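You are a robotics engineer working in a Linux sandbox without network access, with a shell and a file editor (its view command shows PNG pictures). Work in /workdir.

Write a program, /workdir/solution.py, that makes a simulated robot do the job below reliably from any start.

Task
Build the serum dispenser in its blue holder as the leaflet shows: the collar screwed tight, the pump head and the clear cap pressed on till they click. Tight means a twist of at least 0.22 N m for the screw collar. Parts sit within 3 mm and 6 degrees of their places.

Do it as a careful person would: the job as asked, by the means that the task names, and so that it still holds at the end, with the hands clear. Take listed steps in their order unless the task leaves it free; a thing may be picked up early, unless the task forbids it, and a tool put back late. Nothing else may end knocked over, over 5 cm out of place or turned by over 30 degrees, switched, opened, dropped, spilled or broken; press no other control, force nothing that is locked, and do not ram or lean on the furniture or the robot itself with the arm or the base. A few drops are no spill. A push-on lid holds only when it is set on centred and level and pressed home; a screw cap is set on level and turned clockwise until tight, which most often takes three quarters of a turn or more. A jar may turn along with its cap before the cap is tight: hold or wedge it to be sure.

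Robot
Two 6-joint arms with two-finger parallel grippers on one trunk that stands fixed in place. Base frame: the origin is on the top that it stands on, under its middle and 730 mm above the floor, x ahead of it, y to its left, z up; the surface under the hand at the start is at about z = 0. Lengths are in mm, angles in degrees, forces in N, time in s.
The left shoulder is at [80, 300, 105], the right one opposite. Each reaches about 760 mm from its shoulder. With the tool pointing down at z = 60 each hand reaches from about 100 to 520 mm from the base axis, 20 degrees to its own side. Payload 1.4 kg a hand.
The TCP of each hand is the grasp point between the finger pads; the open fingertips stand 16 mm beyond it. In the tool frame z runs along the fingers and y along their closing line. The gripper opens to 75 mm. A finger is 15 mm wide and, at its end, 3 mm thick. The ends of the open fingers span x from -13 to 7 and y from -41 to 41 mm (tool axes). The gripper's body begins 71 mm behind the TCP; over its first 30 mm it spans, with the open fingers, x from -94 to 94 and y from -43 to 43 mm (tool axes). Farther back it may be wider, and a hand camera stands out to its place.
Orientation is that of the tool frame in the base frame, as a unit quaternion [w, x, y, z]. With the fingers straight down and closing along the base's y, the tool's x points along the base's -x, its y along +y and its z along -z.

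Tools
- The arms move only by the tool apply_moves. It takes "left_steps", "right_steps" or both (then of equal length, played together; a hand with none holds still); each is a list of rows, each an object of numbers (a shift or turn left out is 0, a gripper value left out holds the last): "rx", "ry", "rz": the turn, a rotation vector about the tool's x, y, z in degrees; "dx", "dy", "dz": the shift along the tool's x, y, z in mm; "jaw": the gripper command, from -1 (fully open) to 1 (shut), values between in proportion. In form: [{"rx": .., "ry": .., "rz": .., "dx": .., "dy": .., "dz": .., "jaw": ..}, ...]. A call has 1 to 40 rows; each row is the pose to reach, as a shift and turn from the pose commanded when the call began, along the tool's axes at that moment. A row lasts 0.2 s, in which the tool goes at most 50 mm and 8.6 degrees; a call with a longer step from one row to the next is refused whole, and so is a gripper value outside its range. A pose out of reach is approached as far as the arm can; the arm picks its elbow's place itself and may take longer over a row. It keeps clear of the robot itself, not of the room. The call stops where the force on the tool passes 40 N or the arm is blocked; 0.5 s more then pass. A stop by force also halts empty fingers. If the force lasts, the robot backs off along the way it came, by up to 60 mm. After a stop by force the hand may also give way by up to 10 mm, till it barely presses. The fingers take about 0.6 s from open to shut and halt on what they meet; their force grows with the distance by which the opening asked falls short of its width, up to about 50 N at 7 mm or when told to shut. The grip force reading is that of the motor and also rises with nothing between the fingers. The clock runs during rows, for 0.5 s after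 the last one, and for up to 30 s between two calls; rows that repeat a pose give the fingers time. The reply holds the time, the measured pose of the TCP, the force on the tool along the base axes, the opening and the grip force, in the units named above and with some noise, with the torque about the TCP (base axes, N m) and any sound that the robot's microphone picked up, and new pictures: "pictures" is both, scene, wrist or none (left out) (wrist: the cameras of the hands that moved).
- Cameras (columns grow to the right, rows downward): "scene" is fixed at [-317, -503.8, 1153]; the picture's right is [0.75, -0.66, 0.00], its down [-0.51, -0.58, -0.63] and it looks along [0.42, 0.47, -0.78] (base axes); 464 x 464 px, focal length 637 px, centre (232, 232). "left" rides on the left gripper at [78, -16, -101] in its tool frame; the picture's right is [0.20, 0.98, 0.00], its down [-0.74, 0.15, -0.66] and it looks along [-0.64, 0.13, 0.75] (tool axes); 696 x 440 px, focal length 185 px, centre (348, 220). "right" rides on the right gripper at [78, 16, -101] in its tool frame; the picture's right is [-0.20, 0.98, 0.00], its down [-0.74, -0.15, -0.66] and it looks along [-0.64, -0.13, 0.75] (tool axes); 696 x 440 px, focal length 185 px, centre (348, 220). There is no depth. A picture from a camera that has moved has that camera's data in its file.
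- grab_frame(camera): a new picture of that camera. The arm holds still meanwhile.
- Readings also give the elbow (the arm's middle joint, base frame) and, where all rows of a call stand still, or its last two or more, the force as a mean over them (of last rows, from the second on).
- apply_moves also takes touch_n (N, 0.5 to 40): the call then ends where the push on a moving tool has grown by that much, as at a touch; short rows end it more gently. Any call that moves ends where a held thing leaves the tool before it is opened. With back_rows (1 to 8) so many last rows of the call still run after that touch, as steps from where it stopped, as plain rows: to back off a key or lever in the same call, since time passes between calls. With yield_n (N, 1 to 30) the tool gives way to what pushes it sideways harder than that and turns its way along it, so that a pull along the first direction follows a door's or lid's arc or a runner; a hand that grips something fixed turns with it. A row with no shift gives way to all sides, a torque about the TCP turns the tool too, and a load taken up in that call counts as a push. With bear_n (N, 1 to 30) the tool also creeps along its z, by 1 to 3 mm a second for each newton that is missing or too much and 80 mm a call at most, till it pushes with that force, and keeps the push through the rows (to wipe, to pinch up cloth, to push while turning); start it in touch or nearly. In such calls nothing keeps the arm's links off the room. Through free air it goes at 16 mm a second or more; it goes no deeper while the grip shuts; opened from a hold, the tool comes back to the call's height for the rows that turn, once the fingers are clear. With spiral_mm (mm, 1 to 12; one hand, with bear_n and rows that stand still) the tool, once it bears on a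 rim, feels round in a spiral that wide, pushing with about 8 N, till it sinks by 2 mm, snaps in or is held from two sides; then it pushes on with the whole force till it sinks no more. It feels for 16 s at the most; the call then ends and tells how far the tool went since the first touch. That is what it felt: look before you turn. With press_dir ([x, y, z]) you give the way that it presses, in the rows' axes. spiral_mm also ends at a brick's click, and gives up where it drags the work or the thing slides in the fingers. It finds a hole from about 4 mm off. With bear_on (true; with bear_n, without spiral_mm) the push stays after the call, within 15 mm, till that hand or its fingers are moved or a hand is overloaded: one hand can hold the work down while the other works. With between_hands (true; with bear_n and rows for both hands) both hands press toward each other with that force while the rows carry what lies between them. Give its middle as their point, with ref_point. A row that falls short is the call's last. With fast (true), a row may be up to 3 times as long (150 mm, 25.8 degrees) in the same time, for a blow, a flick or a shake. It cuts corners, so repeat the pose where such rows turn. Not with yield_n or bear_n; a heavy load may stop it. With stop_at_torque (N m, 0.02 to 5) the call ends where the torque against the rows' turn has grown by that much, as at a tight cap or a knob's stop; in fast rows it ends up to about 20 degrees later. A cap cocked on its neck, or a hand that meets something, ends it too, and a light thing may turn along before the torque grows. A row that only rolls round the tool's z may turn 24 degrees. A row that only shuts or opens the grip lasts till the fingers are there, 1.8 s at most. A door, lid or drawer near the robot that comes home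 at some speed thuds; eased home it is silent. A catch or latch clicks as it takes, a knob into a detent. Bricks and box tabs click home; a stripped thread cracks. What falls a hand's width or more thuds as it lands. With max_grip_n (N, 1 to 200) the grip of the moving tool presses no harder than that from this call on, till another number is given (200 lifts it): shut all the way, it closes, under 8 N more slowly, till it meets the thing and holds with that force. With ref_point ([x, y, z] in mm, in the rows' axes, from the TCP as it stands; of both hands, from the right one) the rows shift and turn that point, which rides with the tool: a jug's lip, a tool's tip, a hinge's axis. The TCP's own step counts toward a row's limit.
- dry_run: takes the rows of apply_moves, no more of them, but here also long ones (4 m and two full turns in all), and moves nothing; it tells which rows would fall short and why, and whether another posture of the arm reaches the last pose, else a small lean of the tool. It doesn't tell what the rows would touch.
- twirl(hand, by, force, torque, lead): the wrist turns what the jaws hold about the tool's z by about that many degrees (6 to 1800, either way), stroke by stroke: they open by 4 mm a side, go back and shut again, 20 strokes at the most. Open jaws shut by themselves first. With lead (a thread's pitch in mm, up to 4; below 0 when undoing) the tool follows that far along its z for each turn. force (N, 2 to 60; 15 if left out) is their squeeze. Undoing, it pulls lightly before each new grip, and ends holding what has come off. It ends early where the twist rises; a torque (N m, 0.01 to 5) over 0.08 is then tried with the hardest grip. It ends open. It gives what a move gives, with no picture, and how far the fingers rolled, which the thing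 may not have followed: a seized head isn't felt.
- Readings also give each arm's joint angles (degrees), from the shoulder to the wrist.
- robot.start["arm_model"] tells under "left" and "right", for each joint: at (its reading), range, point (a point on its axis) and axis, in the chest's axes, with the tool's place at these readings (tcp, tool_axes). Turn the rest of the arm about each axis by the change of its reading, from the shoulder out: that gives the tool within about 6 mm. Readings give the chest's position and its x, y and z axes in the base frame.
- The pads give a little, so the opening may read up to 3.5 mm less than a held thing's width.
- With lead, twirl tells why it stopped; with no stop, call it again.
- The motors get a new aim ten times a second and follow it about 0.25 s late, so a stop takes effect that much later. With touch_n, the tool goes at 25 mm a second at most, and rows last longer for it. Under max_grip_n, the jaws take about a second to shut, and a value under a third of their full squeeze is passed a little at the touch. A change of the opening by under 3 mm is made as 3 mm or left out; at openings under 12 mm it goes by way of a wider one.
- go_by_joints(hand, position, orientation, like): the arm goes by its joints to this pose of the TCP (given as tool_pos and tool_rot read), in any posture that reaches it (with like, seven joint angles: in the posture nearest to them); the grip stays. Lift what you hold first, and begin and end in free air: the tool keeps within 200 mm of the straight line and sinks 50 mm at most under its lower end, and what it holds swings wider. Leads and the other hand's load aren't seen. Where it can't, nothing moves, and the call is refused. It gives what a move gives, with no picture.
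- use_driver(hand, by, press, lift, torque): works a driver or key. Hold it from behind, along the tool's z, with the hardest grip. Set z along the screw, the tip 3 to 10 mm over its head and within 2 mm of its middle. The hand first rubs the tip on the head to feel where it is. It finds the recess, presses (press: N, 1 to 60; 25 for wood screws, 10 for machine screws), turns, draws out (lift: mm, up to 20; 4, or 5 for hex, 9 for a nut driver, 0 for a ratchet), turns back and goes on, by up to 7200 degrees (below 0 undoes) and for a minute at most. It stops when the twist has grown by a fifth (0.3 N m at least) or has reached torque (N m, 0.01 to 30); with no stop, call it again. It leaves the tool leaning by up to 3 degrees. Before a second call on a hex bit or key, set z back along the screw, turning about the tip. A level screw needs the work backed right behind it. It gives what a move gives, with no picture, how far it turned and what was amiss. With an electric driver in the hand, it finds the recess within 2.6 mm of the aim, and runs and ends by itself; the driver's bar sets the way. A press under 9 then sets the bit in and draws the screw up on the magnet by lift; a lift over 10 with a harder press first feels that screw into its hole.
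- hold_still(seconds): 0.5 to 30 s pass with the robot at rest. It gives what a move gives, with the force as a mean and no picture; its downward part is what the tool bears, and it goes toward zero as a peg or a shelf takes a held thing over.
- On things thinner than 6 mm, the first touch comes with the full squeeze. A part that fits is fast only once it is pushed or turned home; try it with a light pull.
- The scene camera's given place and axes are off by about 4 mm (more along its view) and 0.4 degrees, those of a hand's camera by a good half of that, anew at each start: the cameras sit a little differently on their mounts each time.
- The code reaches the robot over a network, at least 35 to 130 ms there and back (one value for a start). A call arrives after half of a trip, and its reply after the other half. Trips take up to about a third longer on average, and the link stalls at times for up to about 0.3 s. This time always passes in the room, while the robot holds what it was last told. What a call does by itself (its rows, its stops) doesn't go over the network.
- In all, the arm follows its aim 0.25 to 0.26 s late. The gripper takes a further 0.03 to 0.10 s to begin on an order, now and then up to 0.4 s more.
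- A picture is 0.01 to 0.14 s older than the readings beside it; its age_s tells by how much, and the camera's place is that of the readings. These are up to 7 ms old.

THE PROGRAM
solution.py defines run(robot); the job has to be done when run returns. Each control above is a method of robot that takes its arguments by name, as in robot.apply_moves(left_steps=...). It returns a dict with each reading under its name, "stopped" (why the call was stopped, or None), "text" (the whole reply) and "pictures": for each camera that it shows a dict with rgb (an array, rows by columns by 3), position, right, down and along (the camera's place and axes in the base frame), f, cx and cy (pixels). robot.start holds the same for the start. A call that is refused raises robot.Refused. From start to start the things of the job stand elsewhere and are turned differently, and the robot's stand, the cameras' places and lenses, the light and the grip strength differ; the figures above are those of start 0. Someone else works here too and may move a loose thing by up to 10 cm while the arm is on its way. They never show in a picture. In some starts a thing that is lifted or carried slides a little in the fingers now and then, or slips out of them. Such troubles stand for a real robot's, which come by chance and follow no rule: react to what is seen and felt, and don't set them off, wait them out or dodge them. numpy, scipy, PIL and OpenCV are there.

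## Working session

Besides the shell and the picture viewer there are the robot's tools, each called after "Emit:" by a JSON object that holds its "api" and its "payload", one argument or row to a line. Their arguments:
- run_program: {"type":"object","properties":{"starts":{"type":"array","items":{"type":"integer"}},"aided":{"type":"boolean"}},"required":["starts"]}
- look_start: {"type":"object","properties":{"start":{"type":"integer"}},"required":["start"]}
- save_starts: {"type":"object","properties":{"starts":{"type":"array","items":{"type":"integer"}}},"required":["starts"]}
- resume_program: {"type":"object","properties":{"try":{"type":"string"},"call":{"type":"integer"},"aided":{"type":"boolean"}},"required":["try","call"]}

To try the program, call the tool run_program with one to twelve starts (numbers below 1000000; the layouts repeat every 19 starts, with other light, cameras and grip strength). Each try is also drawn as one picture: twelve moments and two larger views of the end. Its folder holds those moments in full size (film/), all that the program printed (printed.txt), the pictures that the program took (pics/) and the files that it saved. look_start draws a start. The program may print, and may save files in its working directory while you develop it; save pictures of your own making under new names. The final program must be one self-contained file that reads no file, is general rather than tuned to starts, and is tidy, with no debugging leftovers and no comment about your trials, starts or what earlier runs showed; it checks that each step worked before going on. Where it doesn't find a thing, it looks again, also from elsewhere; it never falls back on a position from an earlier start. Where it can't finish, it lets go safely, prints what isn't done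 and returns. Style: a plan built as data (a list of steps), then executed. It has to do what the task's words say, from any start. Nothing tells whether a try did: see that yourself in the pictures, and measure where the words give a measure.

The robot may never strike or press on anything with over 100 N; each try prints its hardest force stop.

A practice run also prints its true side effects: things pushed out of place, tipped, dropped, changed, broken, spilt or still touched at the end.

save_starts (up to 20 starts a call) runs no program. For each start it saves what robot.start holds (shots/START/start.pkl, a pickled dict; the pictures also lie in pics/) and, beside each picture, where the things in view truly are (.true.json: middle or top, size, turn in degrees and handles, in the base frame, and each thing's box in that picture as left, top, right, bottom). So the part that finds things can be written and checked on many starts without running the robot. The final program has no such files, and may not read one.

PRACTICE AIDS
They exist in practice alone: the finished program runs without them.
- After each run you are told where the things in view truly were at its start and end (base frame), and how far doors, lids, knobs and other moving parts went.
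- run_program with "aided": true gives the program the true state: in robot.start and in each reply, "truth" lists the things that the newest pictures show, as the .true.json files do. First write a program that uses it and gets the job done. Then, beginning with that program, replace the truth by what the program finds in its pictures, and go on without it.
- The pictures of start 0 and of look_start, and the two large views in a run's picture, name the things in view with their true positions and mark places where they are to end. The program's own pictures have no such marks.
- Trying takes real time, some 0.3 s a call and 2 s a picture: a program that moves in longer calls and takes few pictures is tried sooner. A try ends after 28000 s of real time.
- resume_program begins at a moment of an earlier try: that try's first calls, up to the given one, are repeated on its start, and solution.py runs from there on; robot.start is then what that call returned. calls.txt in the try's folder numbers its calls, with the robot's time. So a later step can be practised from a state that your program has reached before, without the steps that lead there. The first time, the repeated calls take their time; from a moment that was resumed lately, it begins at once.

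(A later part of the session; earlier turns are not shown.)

View /workdir/dev/m0.png

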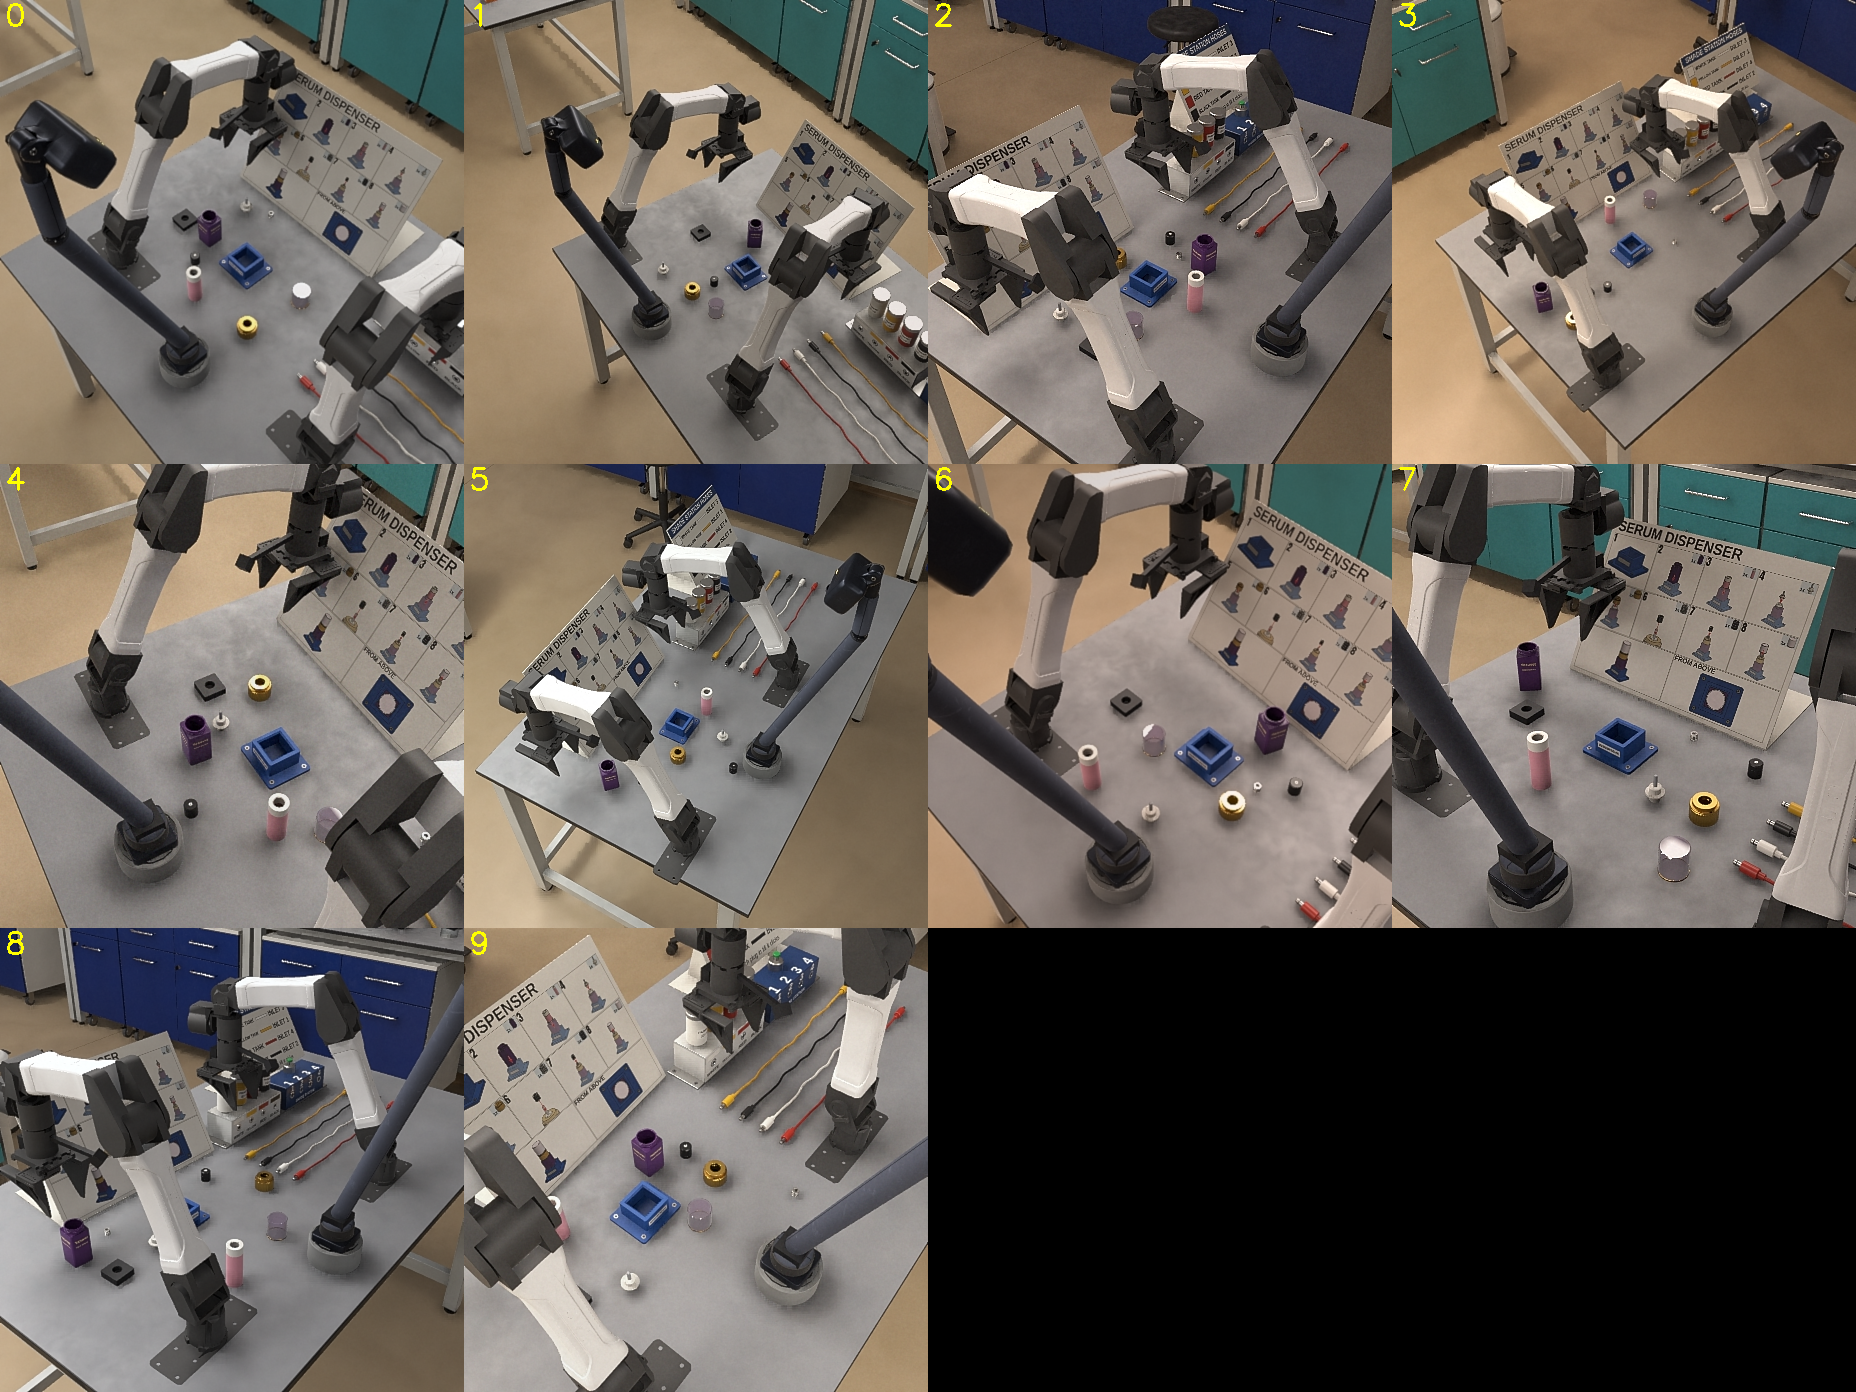

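View /workdir/dev/m1.png

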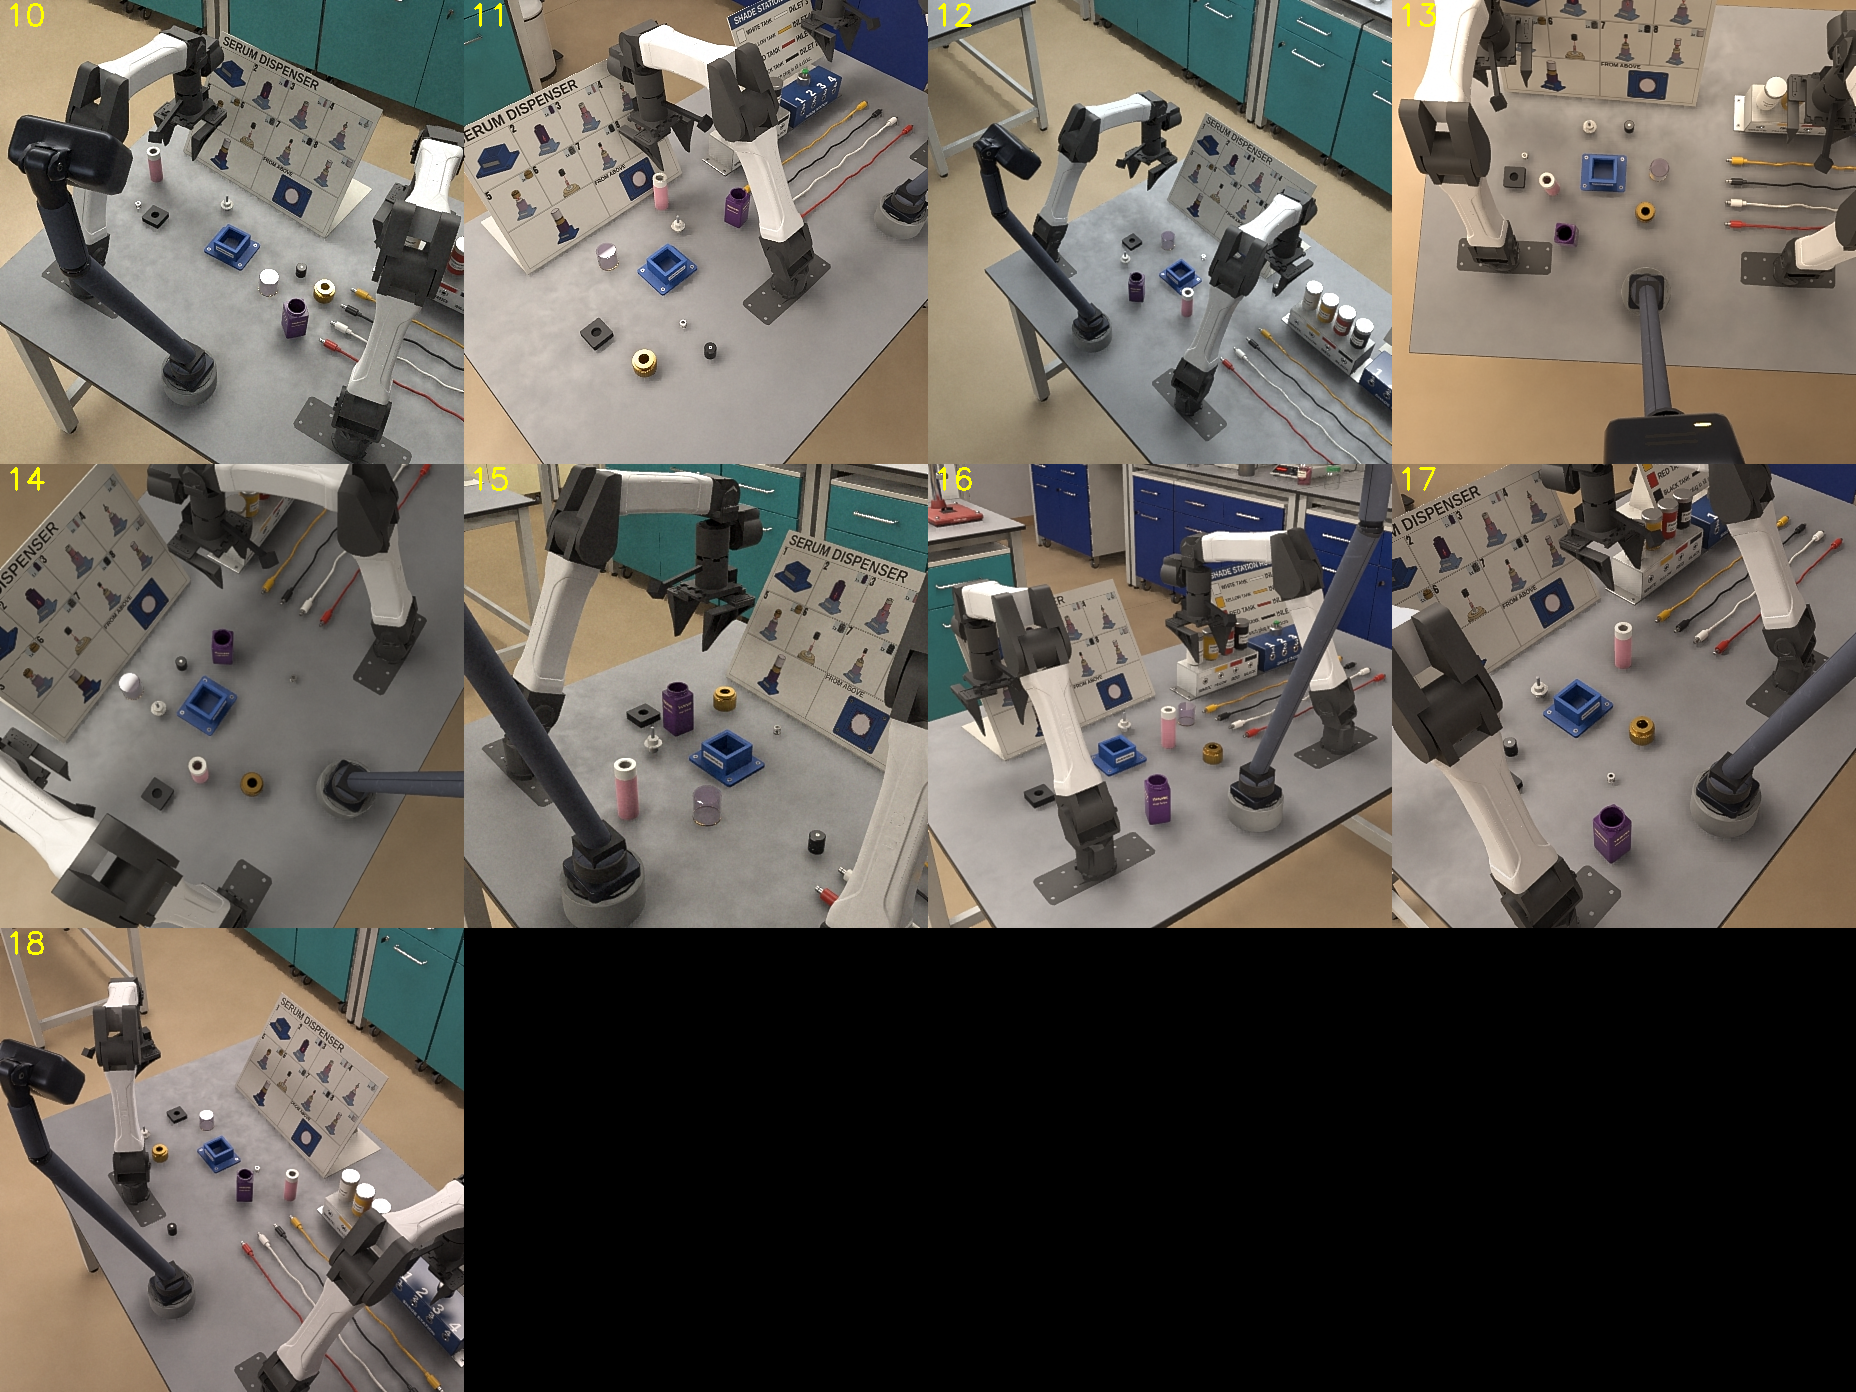

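```bash
cd /workdir; cat > dev/kin.py <<'E'
import numpy as np
from scipy.spatial.transform import Rotation as Rot
class Model:
    def __init__(s, m, chest):
        idx=[0,1,3,4,5,6]
        s.at=np.array(m['at'])[idx]; s.rng=np.array(m['range'])[idx]
        s.pt=np.array(m['point'])[idx]+chest; s.ax=np.array(m['axis'])[idx]
        s.ax/=np.linalg.norm(s.ax,axis=1)[:,None]
        s.tcp=np.array(m['tcp'])+chest; s.R0=np.array(m['tool_axes']).T
    def fk(s,q):
        R=np.eye(3); t=np.zeros(3); P=[];A=[]
        for i in range(6):
            P.append(R@s.pt[i]+t); A.append(R@s.ax[i])
            Ri=Rot.from_rotvec(s.ax[i]*np.radians(q[i]-s.at[i])).as_matrix()
            t=R@(s.pt[i]-Ri@s.pt[i])+t; R=R@Ri
        return R@s.tcp+t, R@s.R0, np.array(P), np.array(A)
    def ik(s,p,R,q0=None):
        q=np.array(s.at if q0 is None else q0,float)
        for it in range(60):
            pp,RR,P,A=s.fk(q)
            e=np.r_[p-pp,200*Rot.from_matrix(R@RR.T).as_rotvec()]
            if np.abs(e).max()<0.05: return q,True
            J=np.vstack([np.cross(A,pp-P).T,200*A.T])
            dq=np.degrees(np.linalg.solve(J.T@J+25*np.eye(6),J.T@e))
            dq*=min(1,25/np.abs(dq).max())
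            q=q+dq
        return q,False
def down(yaw,pitch=0):
    return Rot.from_euler('ZY',[yaw,-pitch],degrees=True).as_matrix()@np.diag([-1.,1,-1])
E
cat > dev/reach.py <<'E'
import sys; sys.path.insert(0,'dev')
from kin import *
import pickle
d=pickle.load(open('shots/0/start.pkl','rb'))
M=Model(d['arm_model']['left'],np.array(d['chest position']))
np.set_printoptions(precision=1,suppress=True,linewidth=150)
for z in [10,60,120,160,200,240,280]:
    row=[]
    for r in range(100,620,40):
        q,ok=M.ik(np.array([60+r,300,z]),down(0))
        good=ok and np.all(q>M.rng[:,0]) and np.all(q<M.rng[:,1])
        row.append(f"{r}:{q[3]:.0f}{'' if good else '!'}")
    print(z,' '.join(row))
for r in [100,150,200,300,400,500]:
    print(r,M.ik(np.array([60+r,300,100]),down(0)))
E
python3 dev/reach.py
```

```text
10 100:54 140:50 180:48 220:48 260:50 300:52 340:56 380:61 420:69 460:81 500:83! 540:84! 580:83!
60 100:68 140:63 180:61 220:60 260:61 300:63 340:67 380:72 420:79 460:97! 500:91! 540:89! 580:87!
120 100:82 140:78 180:75 220:74 260:75 300:77 340:80 380:86 420:99! 460:98! 500:96! 540:94! 580:92!
160 100:90! 140:87 180:84 220:83 260:84 300:86 340:90! 380:98! 420:104! 460:102! 500:99! 540:97! 580:95!
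200 100:98! 140:95! 180:93! 220:93! 260:93! 300:96! 340:102! 380:127! 420:107! 460:105! 500:102! 540:100! 580:98!
240 100:107! 140:104! 180:103! 220:103! 260:104! 300:109! 340:111! 380:113! 420:110! 460:108! 500:105! 540:103! 580:101!
280 100:116! 140:114! 180:113! 220:114! 260:119! 300:135! 340:119! 380:116! 420:113! 460:110! 500:108! 540:106! 580:103!
100 (array([  0.1, -29. , 131.8,  77.2,  90. ,   0.1]), True)
150 (array([  0. , -17.1, 124.7,  72.4,  90. ,   0. ]), True)
200 (array([  0. ,  -5.8, 115.8,  70. ,  90. ,   0. ]), True)
300 (array([ 0., 16., 92., 72., 90.,  0.]), True)
400 (array([ 0. , 41.4, 53.9, 84.7, 90. ,  0. ]), True)
500 (array([ 0. , 60.3, 24.7, 94.2, 90. ,  0. ]), False)
```

```bash
cd /workdir; cat > dev/base.py <<'E'
import numpy as np, cv2, pickle, os, sys
from scipy.spatial.transform import Rotation as Rot
np.set_printoptions(precision=2,suppress=True,linewidth=150)
def down(yaw,pitch=0):
    return Rot.from_euler('ZY',[yaw,-pitch],degrees=True).as_matrix()@np.diag([-1.,1,-1])
def quat(q): return Rot.from_quat([q[1],q[2],q[3],q[0]]).as_matrix()
class Arm:
    def __init__(s,robot,side):
        s.r=robot; s.side=side; s.last=robot.start; s.jaw=-1
    def pose(s):
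        return np.array(s.last[s.side+'_tool_pos']),quat(s.last[s.side+'_tool_rot'])
    def go(s,p,R,jaw=None,speed=25,hold=1,**kw):
        p0,R0=s.pose()
        d=R0.T@(np.array(p)-p0); w=np.degrees(Rot.from_matrix(R0.T@R).as_rotvec())
        n=int(max(1,np.ceil(np.linalg.norm(d)/speed),np.ceil(np.linalg.norm(w)/6)))
        if jaw is not None: s.jaw=jaw
        rows=[dict(zip(['dx','dy','dz','rx','ry','rz','jaw'],map(float,[*(d*min(1,k/n)),*(w*min(1,k/n)),s.jaw]))) for k in range(1,n+1+hold)]
        s.last=s.r.apply_moves(**{s.side+'_steps':rows},**kw)
        p1,R1=s.pose()
        print(s.side,'go',np.array(p),'->',p1,np.degrees(Rot.from_matrix(R@R1.T).as_rotvec()),s.last['stopped'],s.last[s.side+'_contact_force'],s.last[s.side+'_joint angles'])
        return s.last
E
cat dev/base.py > solution.py; cat >> solution.py <<'E'
def run(robot):
    print(os.getcwd(), os.path.exists('/workdir/dev/base.py'), sys.version)
    print([a for a in dir(robot) if not a.startswith('_')])
    print(robot.start.get('truth'))
    L=Arm(robot,'left')
    L.go([300,250,220],down(0,40))
    print(L.last['text'])
    for y in (240,170,100,30):
        for x,z in ((400,240),(375,140)):
            L.go([x,y,z],down(0,45 if z>200 else 40),pictures='wrist')
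    print(L.last['text'])
    L.go([300,250,220],down(0,40),pictures='both')
E
```

```text
(no output)
```

Emit:
{"api": "run_program", "payload": {
  "starts": [0],
  "aided": true
}}

```text
start 0: the program ran to its end; ended at 20 s after 10 calls; force stops 0; side effects: none; picture: runs/003_start0/film.png
truly, at the start (base frame, mm): square outer case middle [242.0, 213.0, 41.0], turned -89.0 degrees; serum cartridge middle [118.0, 113.0, 44.0], turned 7.0 degrees; pump insert middle [361.0, 222.0, 23.0], turned 62.0 degrees; return spring middle [393.0, 171.0, 6.0], turned -150.0 degrees; screw collar middle [144.0, -23.0, 15.0], turned -16.0 degrees; pump head middle [175.0, 184.0, 13.0], turned 78.0 degrees; clear cap middle [277.0, -43.0, 21.0], turned 34.0 degrees; yellow hose plug middle [289.0, -185.0, 7.0], turned 180.0 degrees; black hose plug middle [243.0, -185.0, 7.0], turned 180.0 degrees; white hose plug middle [197.0, -185.0, 7.0], turned 180.0 degrees; pump stand middle [230.0, 290.0, 7.0], turned -90.0 degrees; red hose plug middle [151.0, -185.0, 7.0], turned 180.0 degrees; serum dispenser leaflet middle [523.0, 107.0, 133.0], turned -89.0 degrees; hose chart middle [547.0, -550.0, 114.0], turned -90.0 degrees
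truly, at the end (base frame, mm): square outer case middle [242.0, 213.0, 41.0], turned -89.0 degrees; serum cartridge middle [118.0, 113.0, 44.0], turned 7.0 degrees; pump insert middle [361.0, 222.0, 23.0], turned 62.0 degrees; return spring middle [393.0, 171.0, 6.0], turned -150.0 degrees; screw collar middle [144.0, -23.0, 15.0], turned -16.0 degrees; pump head middle [175.0, 184.0, 13.0], turned 78.0 degrees; clear cap middle [277.0, -43.0, 21.0], turned 34.0 degrees; yellow hose plug middle [289.0, -185.0, 7.0], turned 180.0 degrees; black hose plug middle [243.0, -185.0, 7.0], turned 180.0 degrees; white hose plug middle [197.0, -185.0, 7.0], turned 180.0 degrees; pump stand middle [230.0, 290.0, 7.0], turned -90.0 degrees; red hose plug middle [151.0, -185.0, 7.0], turned 180.0 degrees; serum dispenser leaflet middle [523.0, 107.0, 133.0], turned -89.0 degrees; hose chart middle [547.0, -550.0, 114.0], turned -90.0 degrees
e: 0.0
left_joint angles: [16.2, -28.2, 0.0, 109.5, 60.0, 100.1, 12.6]
left_elbow: [-41.0, 329.1, 338.1]
right_tool_pos: [303.4, -297.1, 125.5]
right_tool_rot: [-0.018, 0.0, 1.0, 0.002]
right_contact_force: [0.2, -0.2, 0.5]
right_ft_torque: [0.02, -0.02, 0.03]
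right_gripper_width: 75.0
right_grasp_force: 0.1
right_joint angles: [0.5, 5.2, 0.0, 99.5, 77.4, 89.8, 0.4]
right_elbow: [104.1, -300.0, 367.9]
left joints allow a turn about the tool's z of: [140.0, -110.0]
chest position: [-0.1, 0.1, 105.0]
chest axes: [[1.0, 0.0, 0.0], [0.0, 1.0, 0.0], [0.0, 0.0, 1.0]]
left go [400 240 240] -> [398.6 238.9 239. ] [0.   0.03 0.  ] None [0.5, -0.4, 1.2] [13.6, -11.5, 0.0, 97.6, 49.7, 99.6, 9.6]
left go [375 240 140] -> [377.  241.9 141.3] [-0.28  0.24 -0.23] None [1.6, -1.0, 1.3] [13.7, -15.1, 0.0, 120.2, 35.5, 99.1, 10.4]
left go [400 170 240] -> [397.9 171.1 239.6] [ 0.32 -0.23  0.13] None [-0.9, 1.0, 0.4] [26.9, -5.9, 0.0, 92.0, 52.2, 108.4, 20.0]
left go [375 170 140] -> [376.5 169.8 141.1] [-0.36  0.13 -0.01] None [2.1, 0.3, 0.1] [28.4, -8.7, 0.0, 114.7, 37.6, 108.1, 22.3]
left go [400 100 240] -> [400.2 100.2 237.9] [0.42 0.18 0.18] None [-0.5, 0.6, -0.4] [38.1, 3.2, 0.0, 83.2, 54.9, 115.6, 28.9]
left go [375 100 140] -> [376.8 100.4 142.4] [-0.71 -0.23 -0.38] None [0.9, -0.2, 0.6] [39.6, 1.1, 0.0, 104.6, 42.1, 114.7, 32.5]
left go [400  30 240] -> [397.4  30.7 238.2] [ 0.64 -0.08  0.26] None [-0.7, 1.4, -1.3] [46.8, 14.9, 0.0, 68.4, 61.9, 120.4, 37.1]
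left go [375  30 140] -> [376.3  30.1 142.5] [-0.36  0.24 -0.01] None [1.1, -0.1, 0.5] [48.2, 12.1, 0.0, 91.8, 46.9, 119.0, 40.3]
t: 16.7
left_tool_pos: [376.3, 30.1, 142.5]
left_tool_rot: [0.344, 0.001, 0.939, 0.003]
left_contact_force: [1.1, -0.1, 0.5]
left_ft_torque: [0.01, 0.02, -0.02]
left_gripper_width: 75.0
left_grasp_force: 0.0
left_joint angles: [48.2, 12.1, 0.0, 91.8, 46.9, 119.0, 40.3]
left_elbow: [110.1, 244.0, 363.0]
right_tool_pos: [303.4, -297.1, 125.5]
right_tool_rot: [-0.018, 0.0, 1.0, 0.002]
right_contact_force: [-0.1, 0.0, 0.1]
right_ft_torque: [0.01, 0.0, 0.01]
right_gripper_width: 75.0
right_grasp_force: 0.1
right_joint angles: [0.5, 5.2, 0.0, 99.5, 77.4, 89.8, 0.4]
right_elbow: [104.1, -300.0, 367.9]
left joints allow a turn about the tool's z of: [160.0, -70.0]
chest position: [-0.1, 0.1, 105.0]
chest axes: [[1.0, 0.0, 0.0], [0.0, 1.0, 0.0], [0.0, 0.0, 1.0]]
left go [300 250 220] -> [300.  248.1 218.8] [ 0.   -0.23  0.  ] None [-0.2, -0.9, 0.2] [17.2, -28.2, 0.0, 109.9, 59.7, 100.9, 13.4]
```

```bash
cd /workdir; ls -R runs/003_start0 | head -60; head -c 1500 runs/003_start0/printed.txt; cat runs/003_start0/calls.txt | cut -c1-200; cat runs/003_start0/pics/002_left*.json | cut -c1-600
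python3 -c "
import cv2,glob,numpy as np
f=sorted(glob.glob('runs/003_start0/pics/*left.png'))
print(f)
im=[cv2.imread(x)[::-1,::-1] for x in f[1:9]]
cv2.imwrite('dev/v.png',np.vstack([np.hstack(im[i:i+2]) for i in range(0,8,2)]))
"
```

```text
runs/003_start0:
calls.txt
film
film.png
pics
printed.txt
solution.py

runs/003_start0/film:
00_0s.png
01_0s.png
02_6s.png
03_6s.png
04_11s.png
05_11s.png
06_17s.png
07_17s.png
08_20s.png
09_20s.png
10_20s.png
11_20s.png

runs/003_start0/pics:
000_left.json
000_left.png
000_right.json
000_right.png
000_scene.json
000_scene.png
002_left.json
002_left.png
003_left.json
003_left.png
005_left.json
005_left.png
006_left.json
006_left.png
007_left.json
007_left.png
009_left.json
009_left.png
010_left.json
010_left.png
011_left.json
011_left.png
013_left.json
013_left.png
013_scene.json
013_scene.png
/workdir/runs/003_start0 True 3.13.15 (main, Aug  5 2026, 12:25:43) [GCC 15.3.0]
['Refused', 'start']
[{'name': 'square outer case', 'centre': [242.0, 213.0, 41.0], 'size': [40.0, 40.0, 82.0], 'yaw': -89.0, 'tilt': 0, 'foot_top_z': [0.0, 82.0]}, {'name': 'serum cartridge', 'centre': [118.0, 113.0, 44.0], 'size': [30.0, 30.0, 88.0], 'yaw': 7.0, 'tilt': 0, 'foot_top_z': [0.0, 88.0]}, {'name': 'pump insert', 'centre': [361.0, 222.0, 23.0], 'size': [29.0, 29.0, 46.0], 'yaw': 62.0, 'tilt': 0, 'foot_top_z': [0.0, 46.0]}, {'name': 'return spring', 'centre': [393.0, 171.0, 6.0], 'size': [12.0, 12.0, 12.0], 'yaw': -150.0, 'tilt': 0, 'foot_top_z': [0.0, 12.0]}, {'name': 'screw collar', 'centre': [144.0, -23.0, 15.0], 'size': [42.0, 42.0, 31.0], 'yaw': -16.0, 'tilt': 0, 'foot_top_z': [0.0, 31.0]}, {'name': 'pump head', 'centre': [175.0, 184.0, 13.0], 'size': [22.0, 22.0, 25.0], 'yaw': 78.0, 'tilt': 0, 'foot_top_z': [0.0, 25.0]}, {'name': 'clear cap',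 'centre': [277.0, -43.0, 21.0], 'size': [40.0, 40.0, 42.0], 'yaw': 34.0, 'tilt': 0, 'foot_top_z': [0.0, 42.0]}, {'name': 'yellow hose plug', 'centre': [289.0, -185.0, 7.0], 'size': [15.0, 15.0, 45.0], 'yaw': 180.0, 'tilt': 90, 'foot_top_z': [-1.0, 16.0]}, {'name': 'black hose plug', 'centre': [243.0, -185.0, 7.0], 'size': [15.0, 15.0, 45.0], 'yaw': 180.0, 'tilt': 90, 'foot_top_z': [-1.0, 16.0]}, {'name': 'white hose plug', 'centre': [197.0, -185.0, 7.0], 'size': [15.0, 15.0, 45.0], 'yaw': 180.0, 'tilt': 90, 'foot_top_z': [-1.0, 16.0]}, {'na1 2.2 s apply_moves
2 4.0 s apply_moves
3 5.8 s apply_moves
4 7.6 s apply_moves
5 9.4 s apply_moves
6 11.2 s apply_moves
7 13.1 s apply_moves
8 14.9 s apply_moves
9 16.7 s apply_moves
10 19.5 s apply_moves
{"position": [271.7, 223.1, 254.7], "right": [-0.1414, 0.9798, -0.1415], "down": [0.0573, 0.1508, 0.9869], "along": [0.9883, 0.1314, -0.0774], "f": 185.2, "cx": 348.0, "cy": 220.0, "age_s": 0.062}
['runs/003_start0/pics/000_left.png', 'runs/003_start0/pics/002_left.png', 'runs/003_start0/pics/003_left.png', 'runs/003_start0/pics/005_left.png', 'runs/003_start0/pics/006_left.png', 'runs/003_start0/pics/007_left.png', 'runs/003_start0/pics/009_left.png', 'runs/003_start0/pics/010_left.png', 'runs/003_start0/pics/011_left.png', 'runs/003_start0/pics/013_left.png']
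```

View /workdir/dev/v.png

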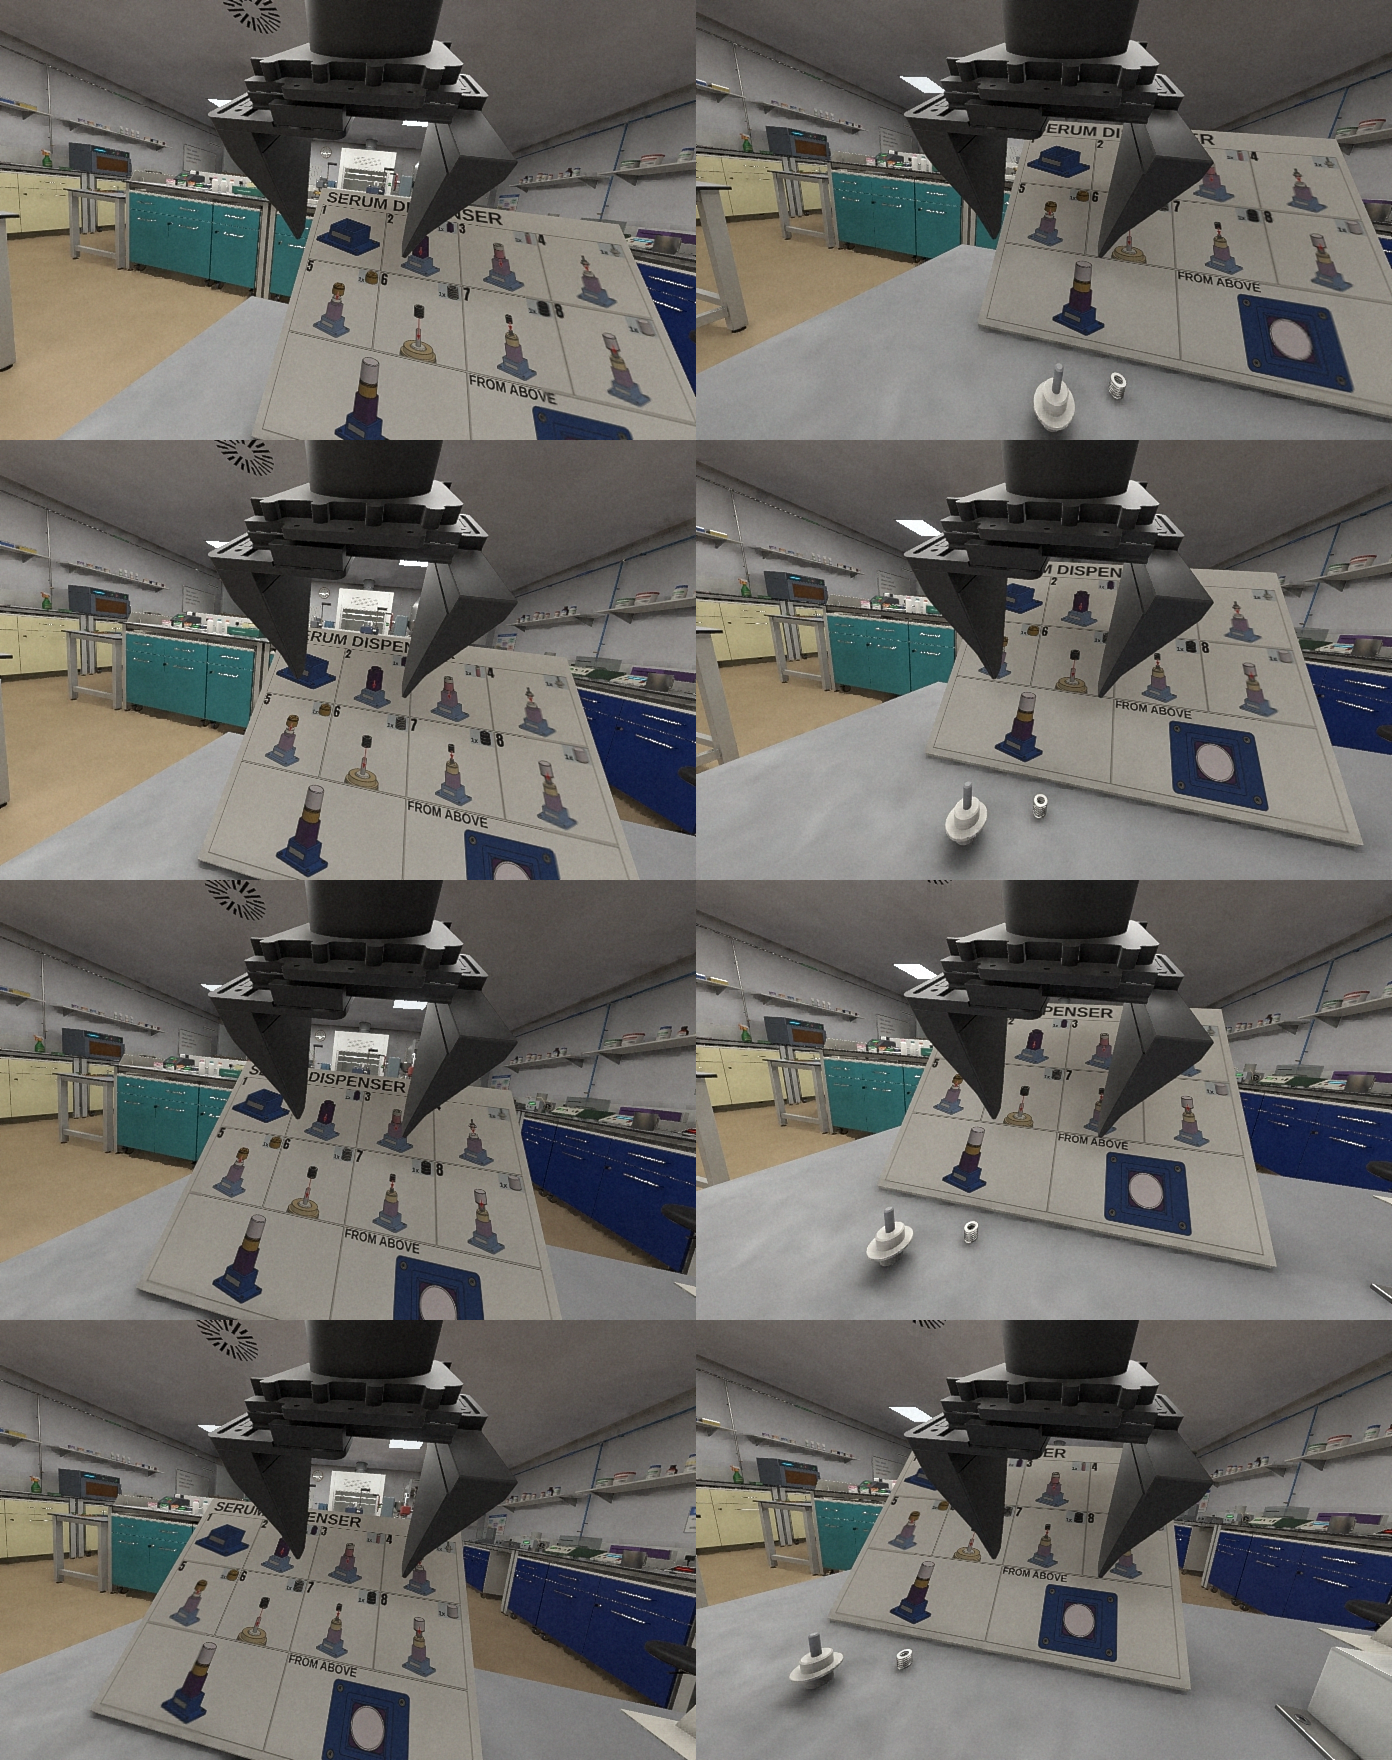

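```bash
cd /workdir; python3 -c "
import cv2,glob,numpy as np
a=cv2.imread('runs/003_start0/pics/007_left.png')[::-1,::-1]
cv2.imwrite('dev/v.png',cv2.resize(a[180:440,150:560],None,fx=4,fy=4,interpolation=cv2.INTER_CUBIC))
"
```

```text
(no output)
```

View /workdir/dev/v.png

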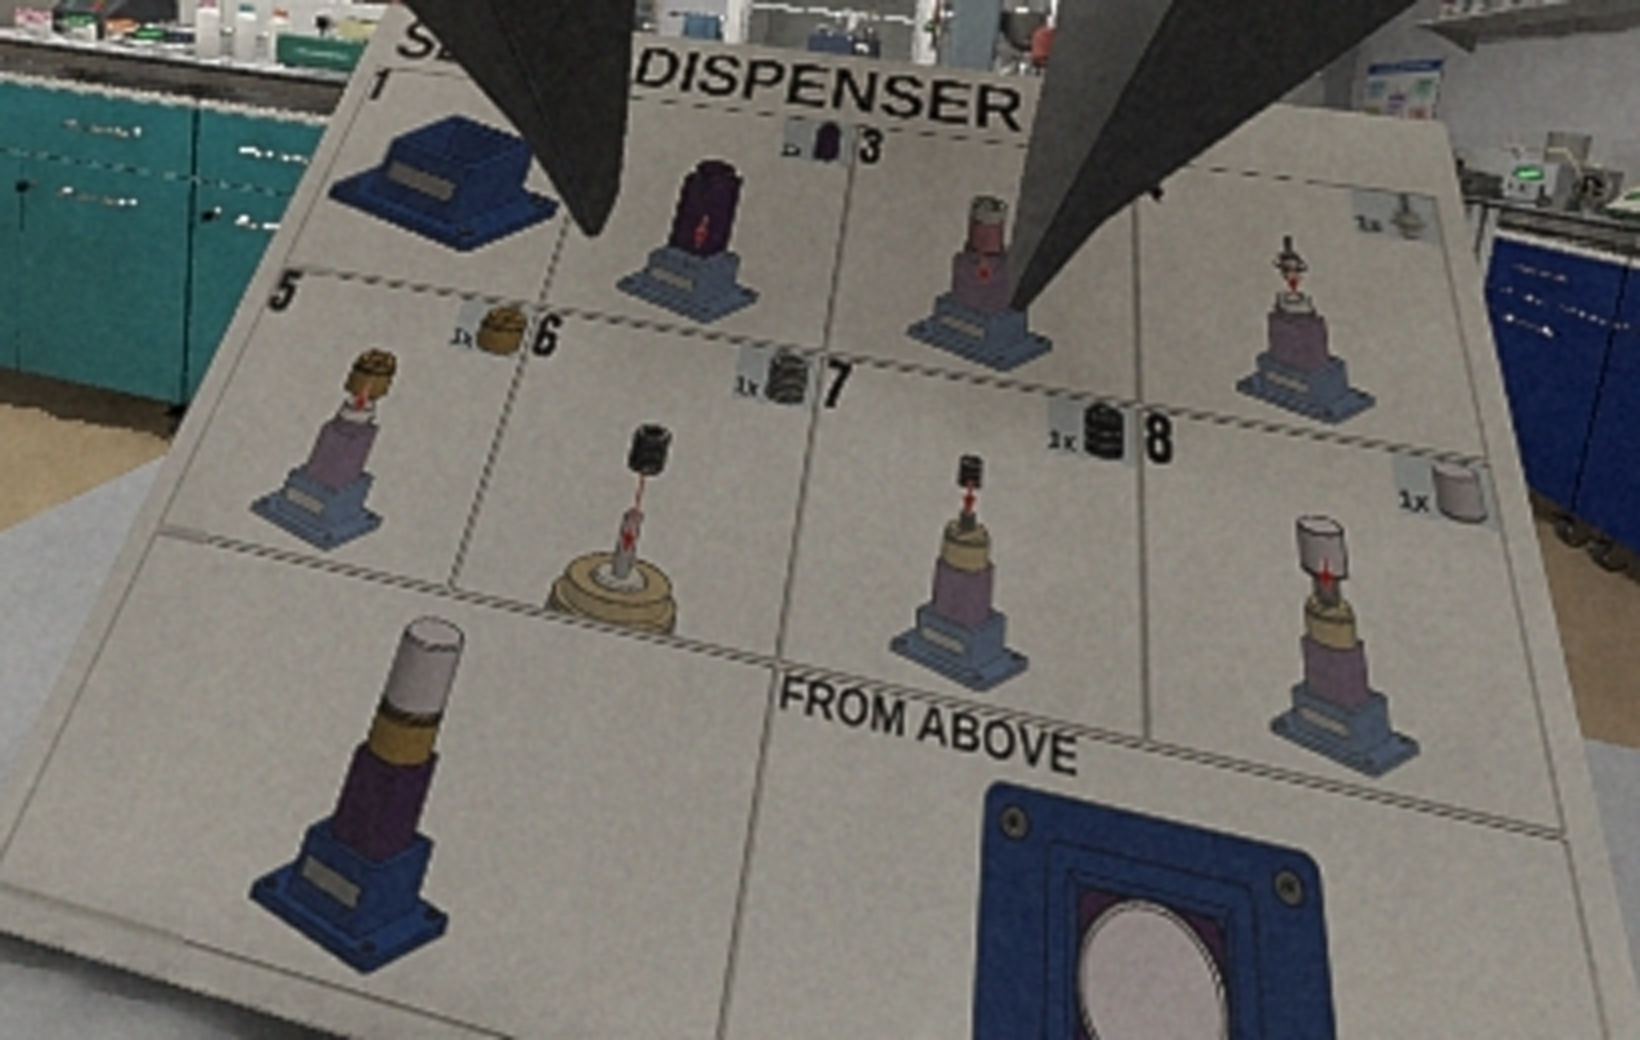

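View /workdir/runs/003_start0/film.png

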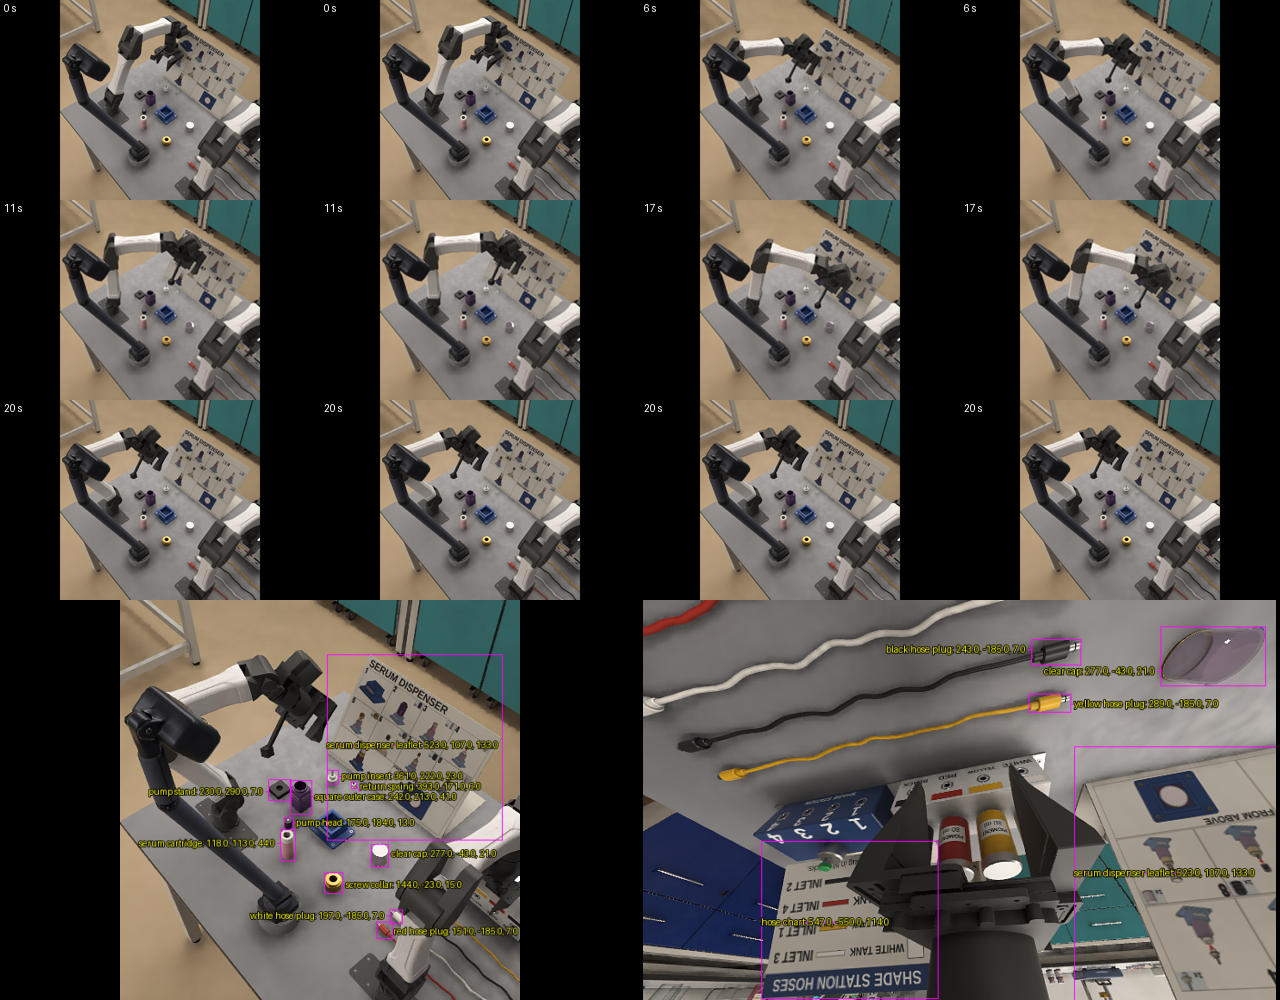

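```bash
cd /workdir; cat > dev/ex.py <<'E'
import sys; sys.path.insert(0,'/workdir/dev')
from base import *
from kin import Model
CAM={'left':np.array([78,-16,-101.]),'right':np.array([78,16,-101.])}
class Log:
    def __init__(s,robot):
        s._r=robot; s.start=robot.start; s.Refused=robot.Refused; s.log=[('start',{},robot.start)]
    def __getattr__(s,n):
        f=getattr(s._r,n)
        def g(**kw):
            r=f(**kw); s.log.append((n,kw,r)); return r
        return g
    def save(s): pickle.dump(s.log,open('log.pkl','wb'))
def reach(M,p,R,q0=None):
    q,ok=M.ik(np.array(p,float),R,q0)
    return ok and np.all(q>M.rng[:,0]+3) and np.all(q<M.rng[:,1]-3)
E
cat > solution.py <<'E'
import sys; sys.path.insert(0,'/workdir/dev')
from ex import *
def run(robot):
    robot=Log(robot)
    T={t['name']:np.array(t['centre']) for t in robot.start['truth']}
    T['holder']=np.array([230,90,15.])
    A={s:Arm(robot,s) for s in ('left','right')}
    M={s:Model(robot.start['arm_model'][s],np.array(robot.start['chest position'])) for s in A}
    def safe(a):
        p,R=a.pose()
        a.go([p[0],p[1],max(p[2],150)],R)
    def view(side,name,yaw,pitch,back,z):
        a=A[side]; R=down(yaw,pitch); c=T[name].copy()
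        u=np.array([np.cos(np.radians(yaw)),np.sin(np.radians(yaw)),0])
        cam=c-back*u; cam[2]=z
        p=cam-R@CAM[side]
        if not reach(M[side],p,R): print('skip',name,yaw,pitch,p); return
        a.go([p[0],p[1],max(150,p[2])],R)
        print('VIEW',name,len(robot.log))
        a.go(p,R,pictures='wrist',hold=2)
        safe(a)
    try:
        safe(A['left'])
        view('left','pump insert',0,45,55,80)
        view('left','pump insert',10,45,60,55)
        view('left','square outer case',0,45,55,135)
        view('left','square outer case',-30,30,40,150)
        view('left','square outer case',-30,50,80,115)
        view('left','holder',-45,45,70,110)
        view('left','holder',-45,30,50,130)
        view('left','holder',-20,30,60,140)
        view('left','holder',-80,30,60,140)
        view('left','serum cartridge',-70,45,45,135)
        view('left','serum cartridge',-80,30,30,150)
        view('left','pump head',-70,45,45,75)
        view('left','return spring',-60,45,40,55)
        A['left'].go([300,330,180],down(0,20))
        safe(A['right'])
        view('right','screw collar',60,45,50,75)
        view('right','screw collar',60,30,40,110)
        view('right','clear cap',50,45,55,90)
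        view('right','clear cap',50,50,65,60)
        view('right','holder',50,45,80,110)
        view('right','holder',70,30,50,140)
    finally:
        robot.save()
E
```

```text
(no output)
```

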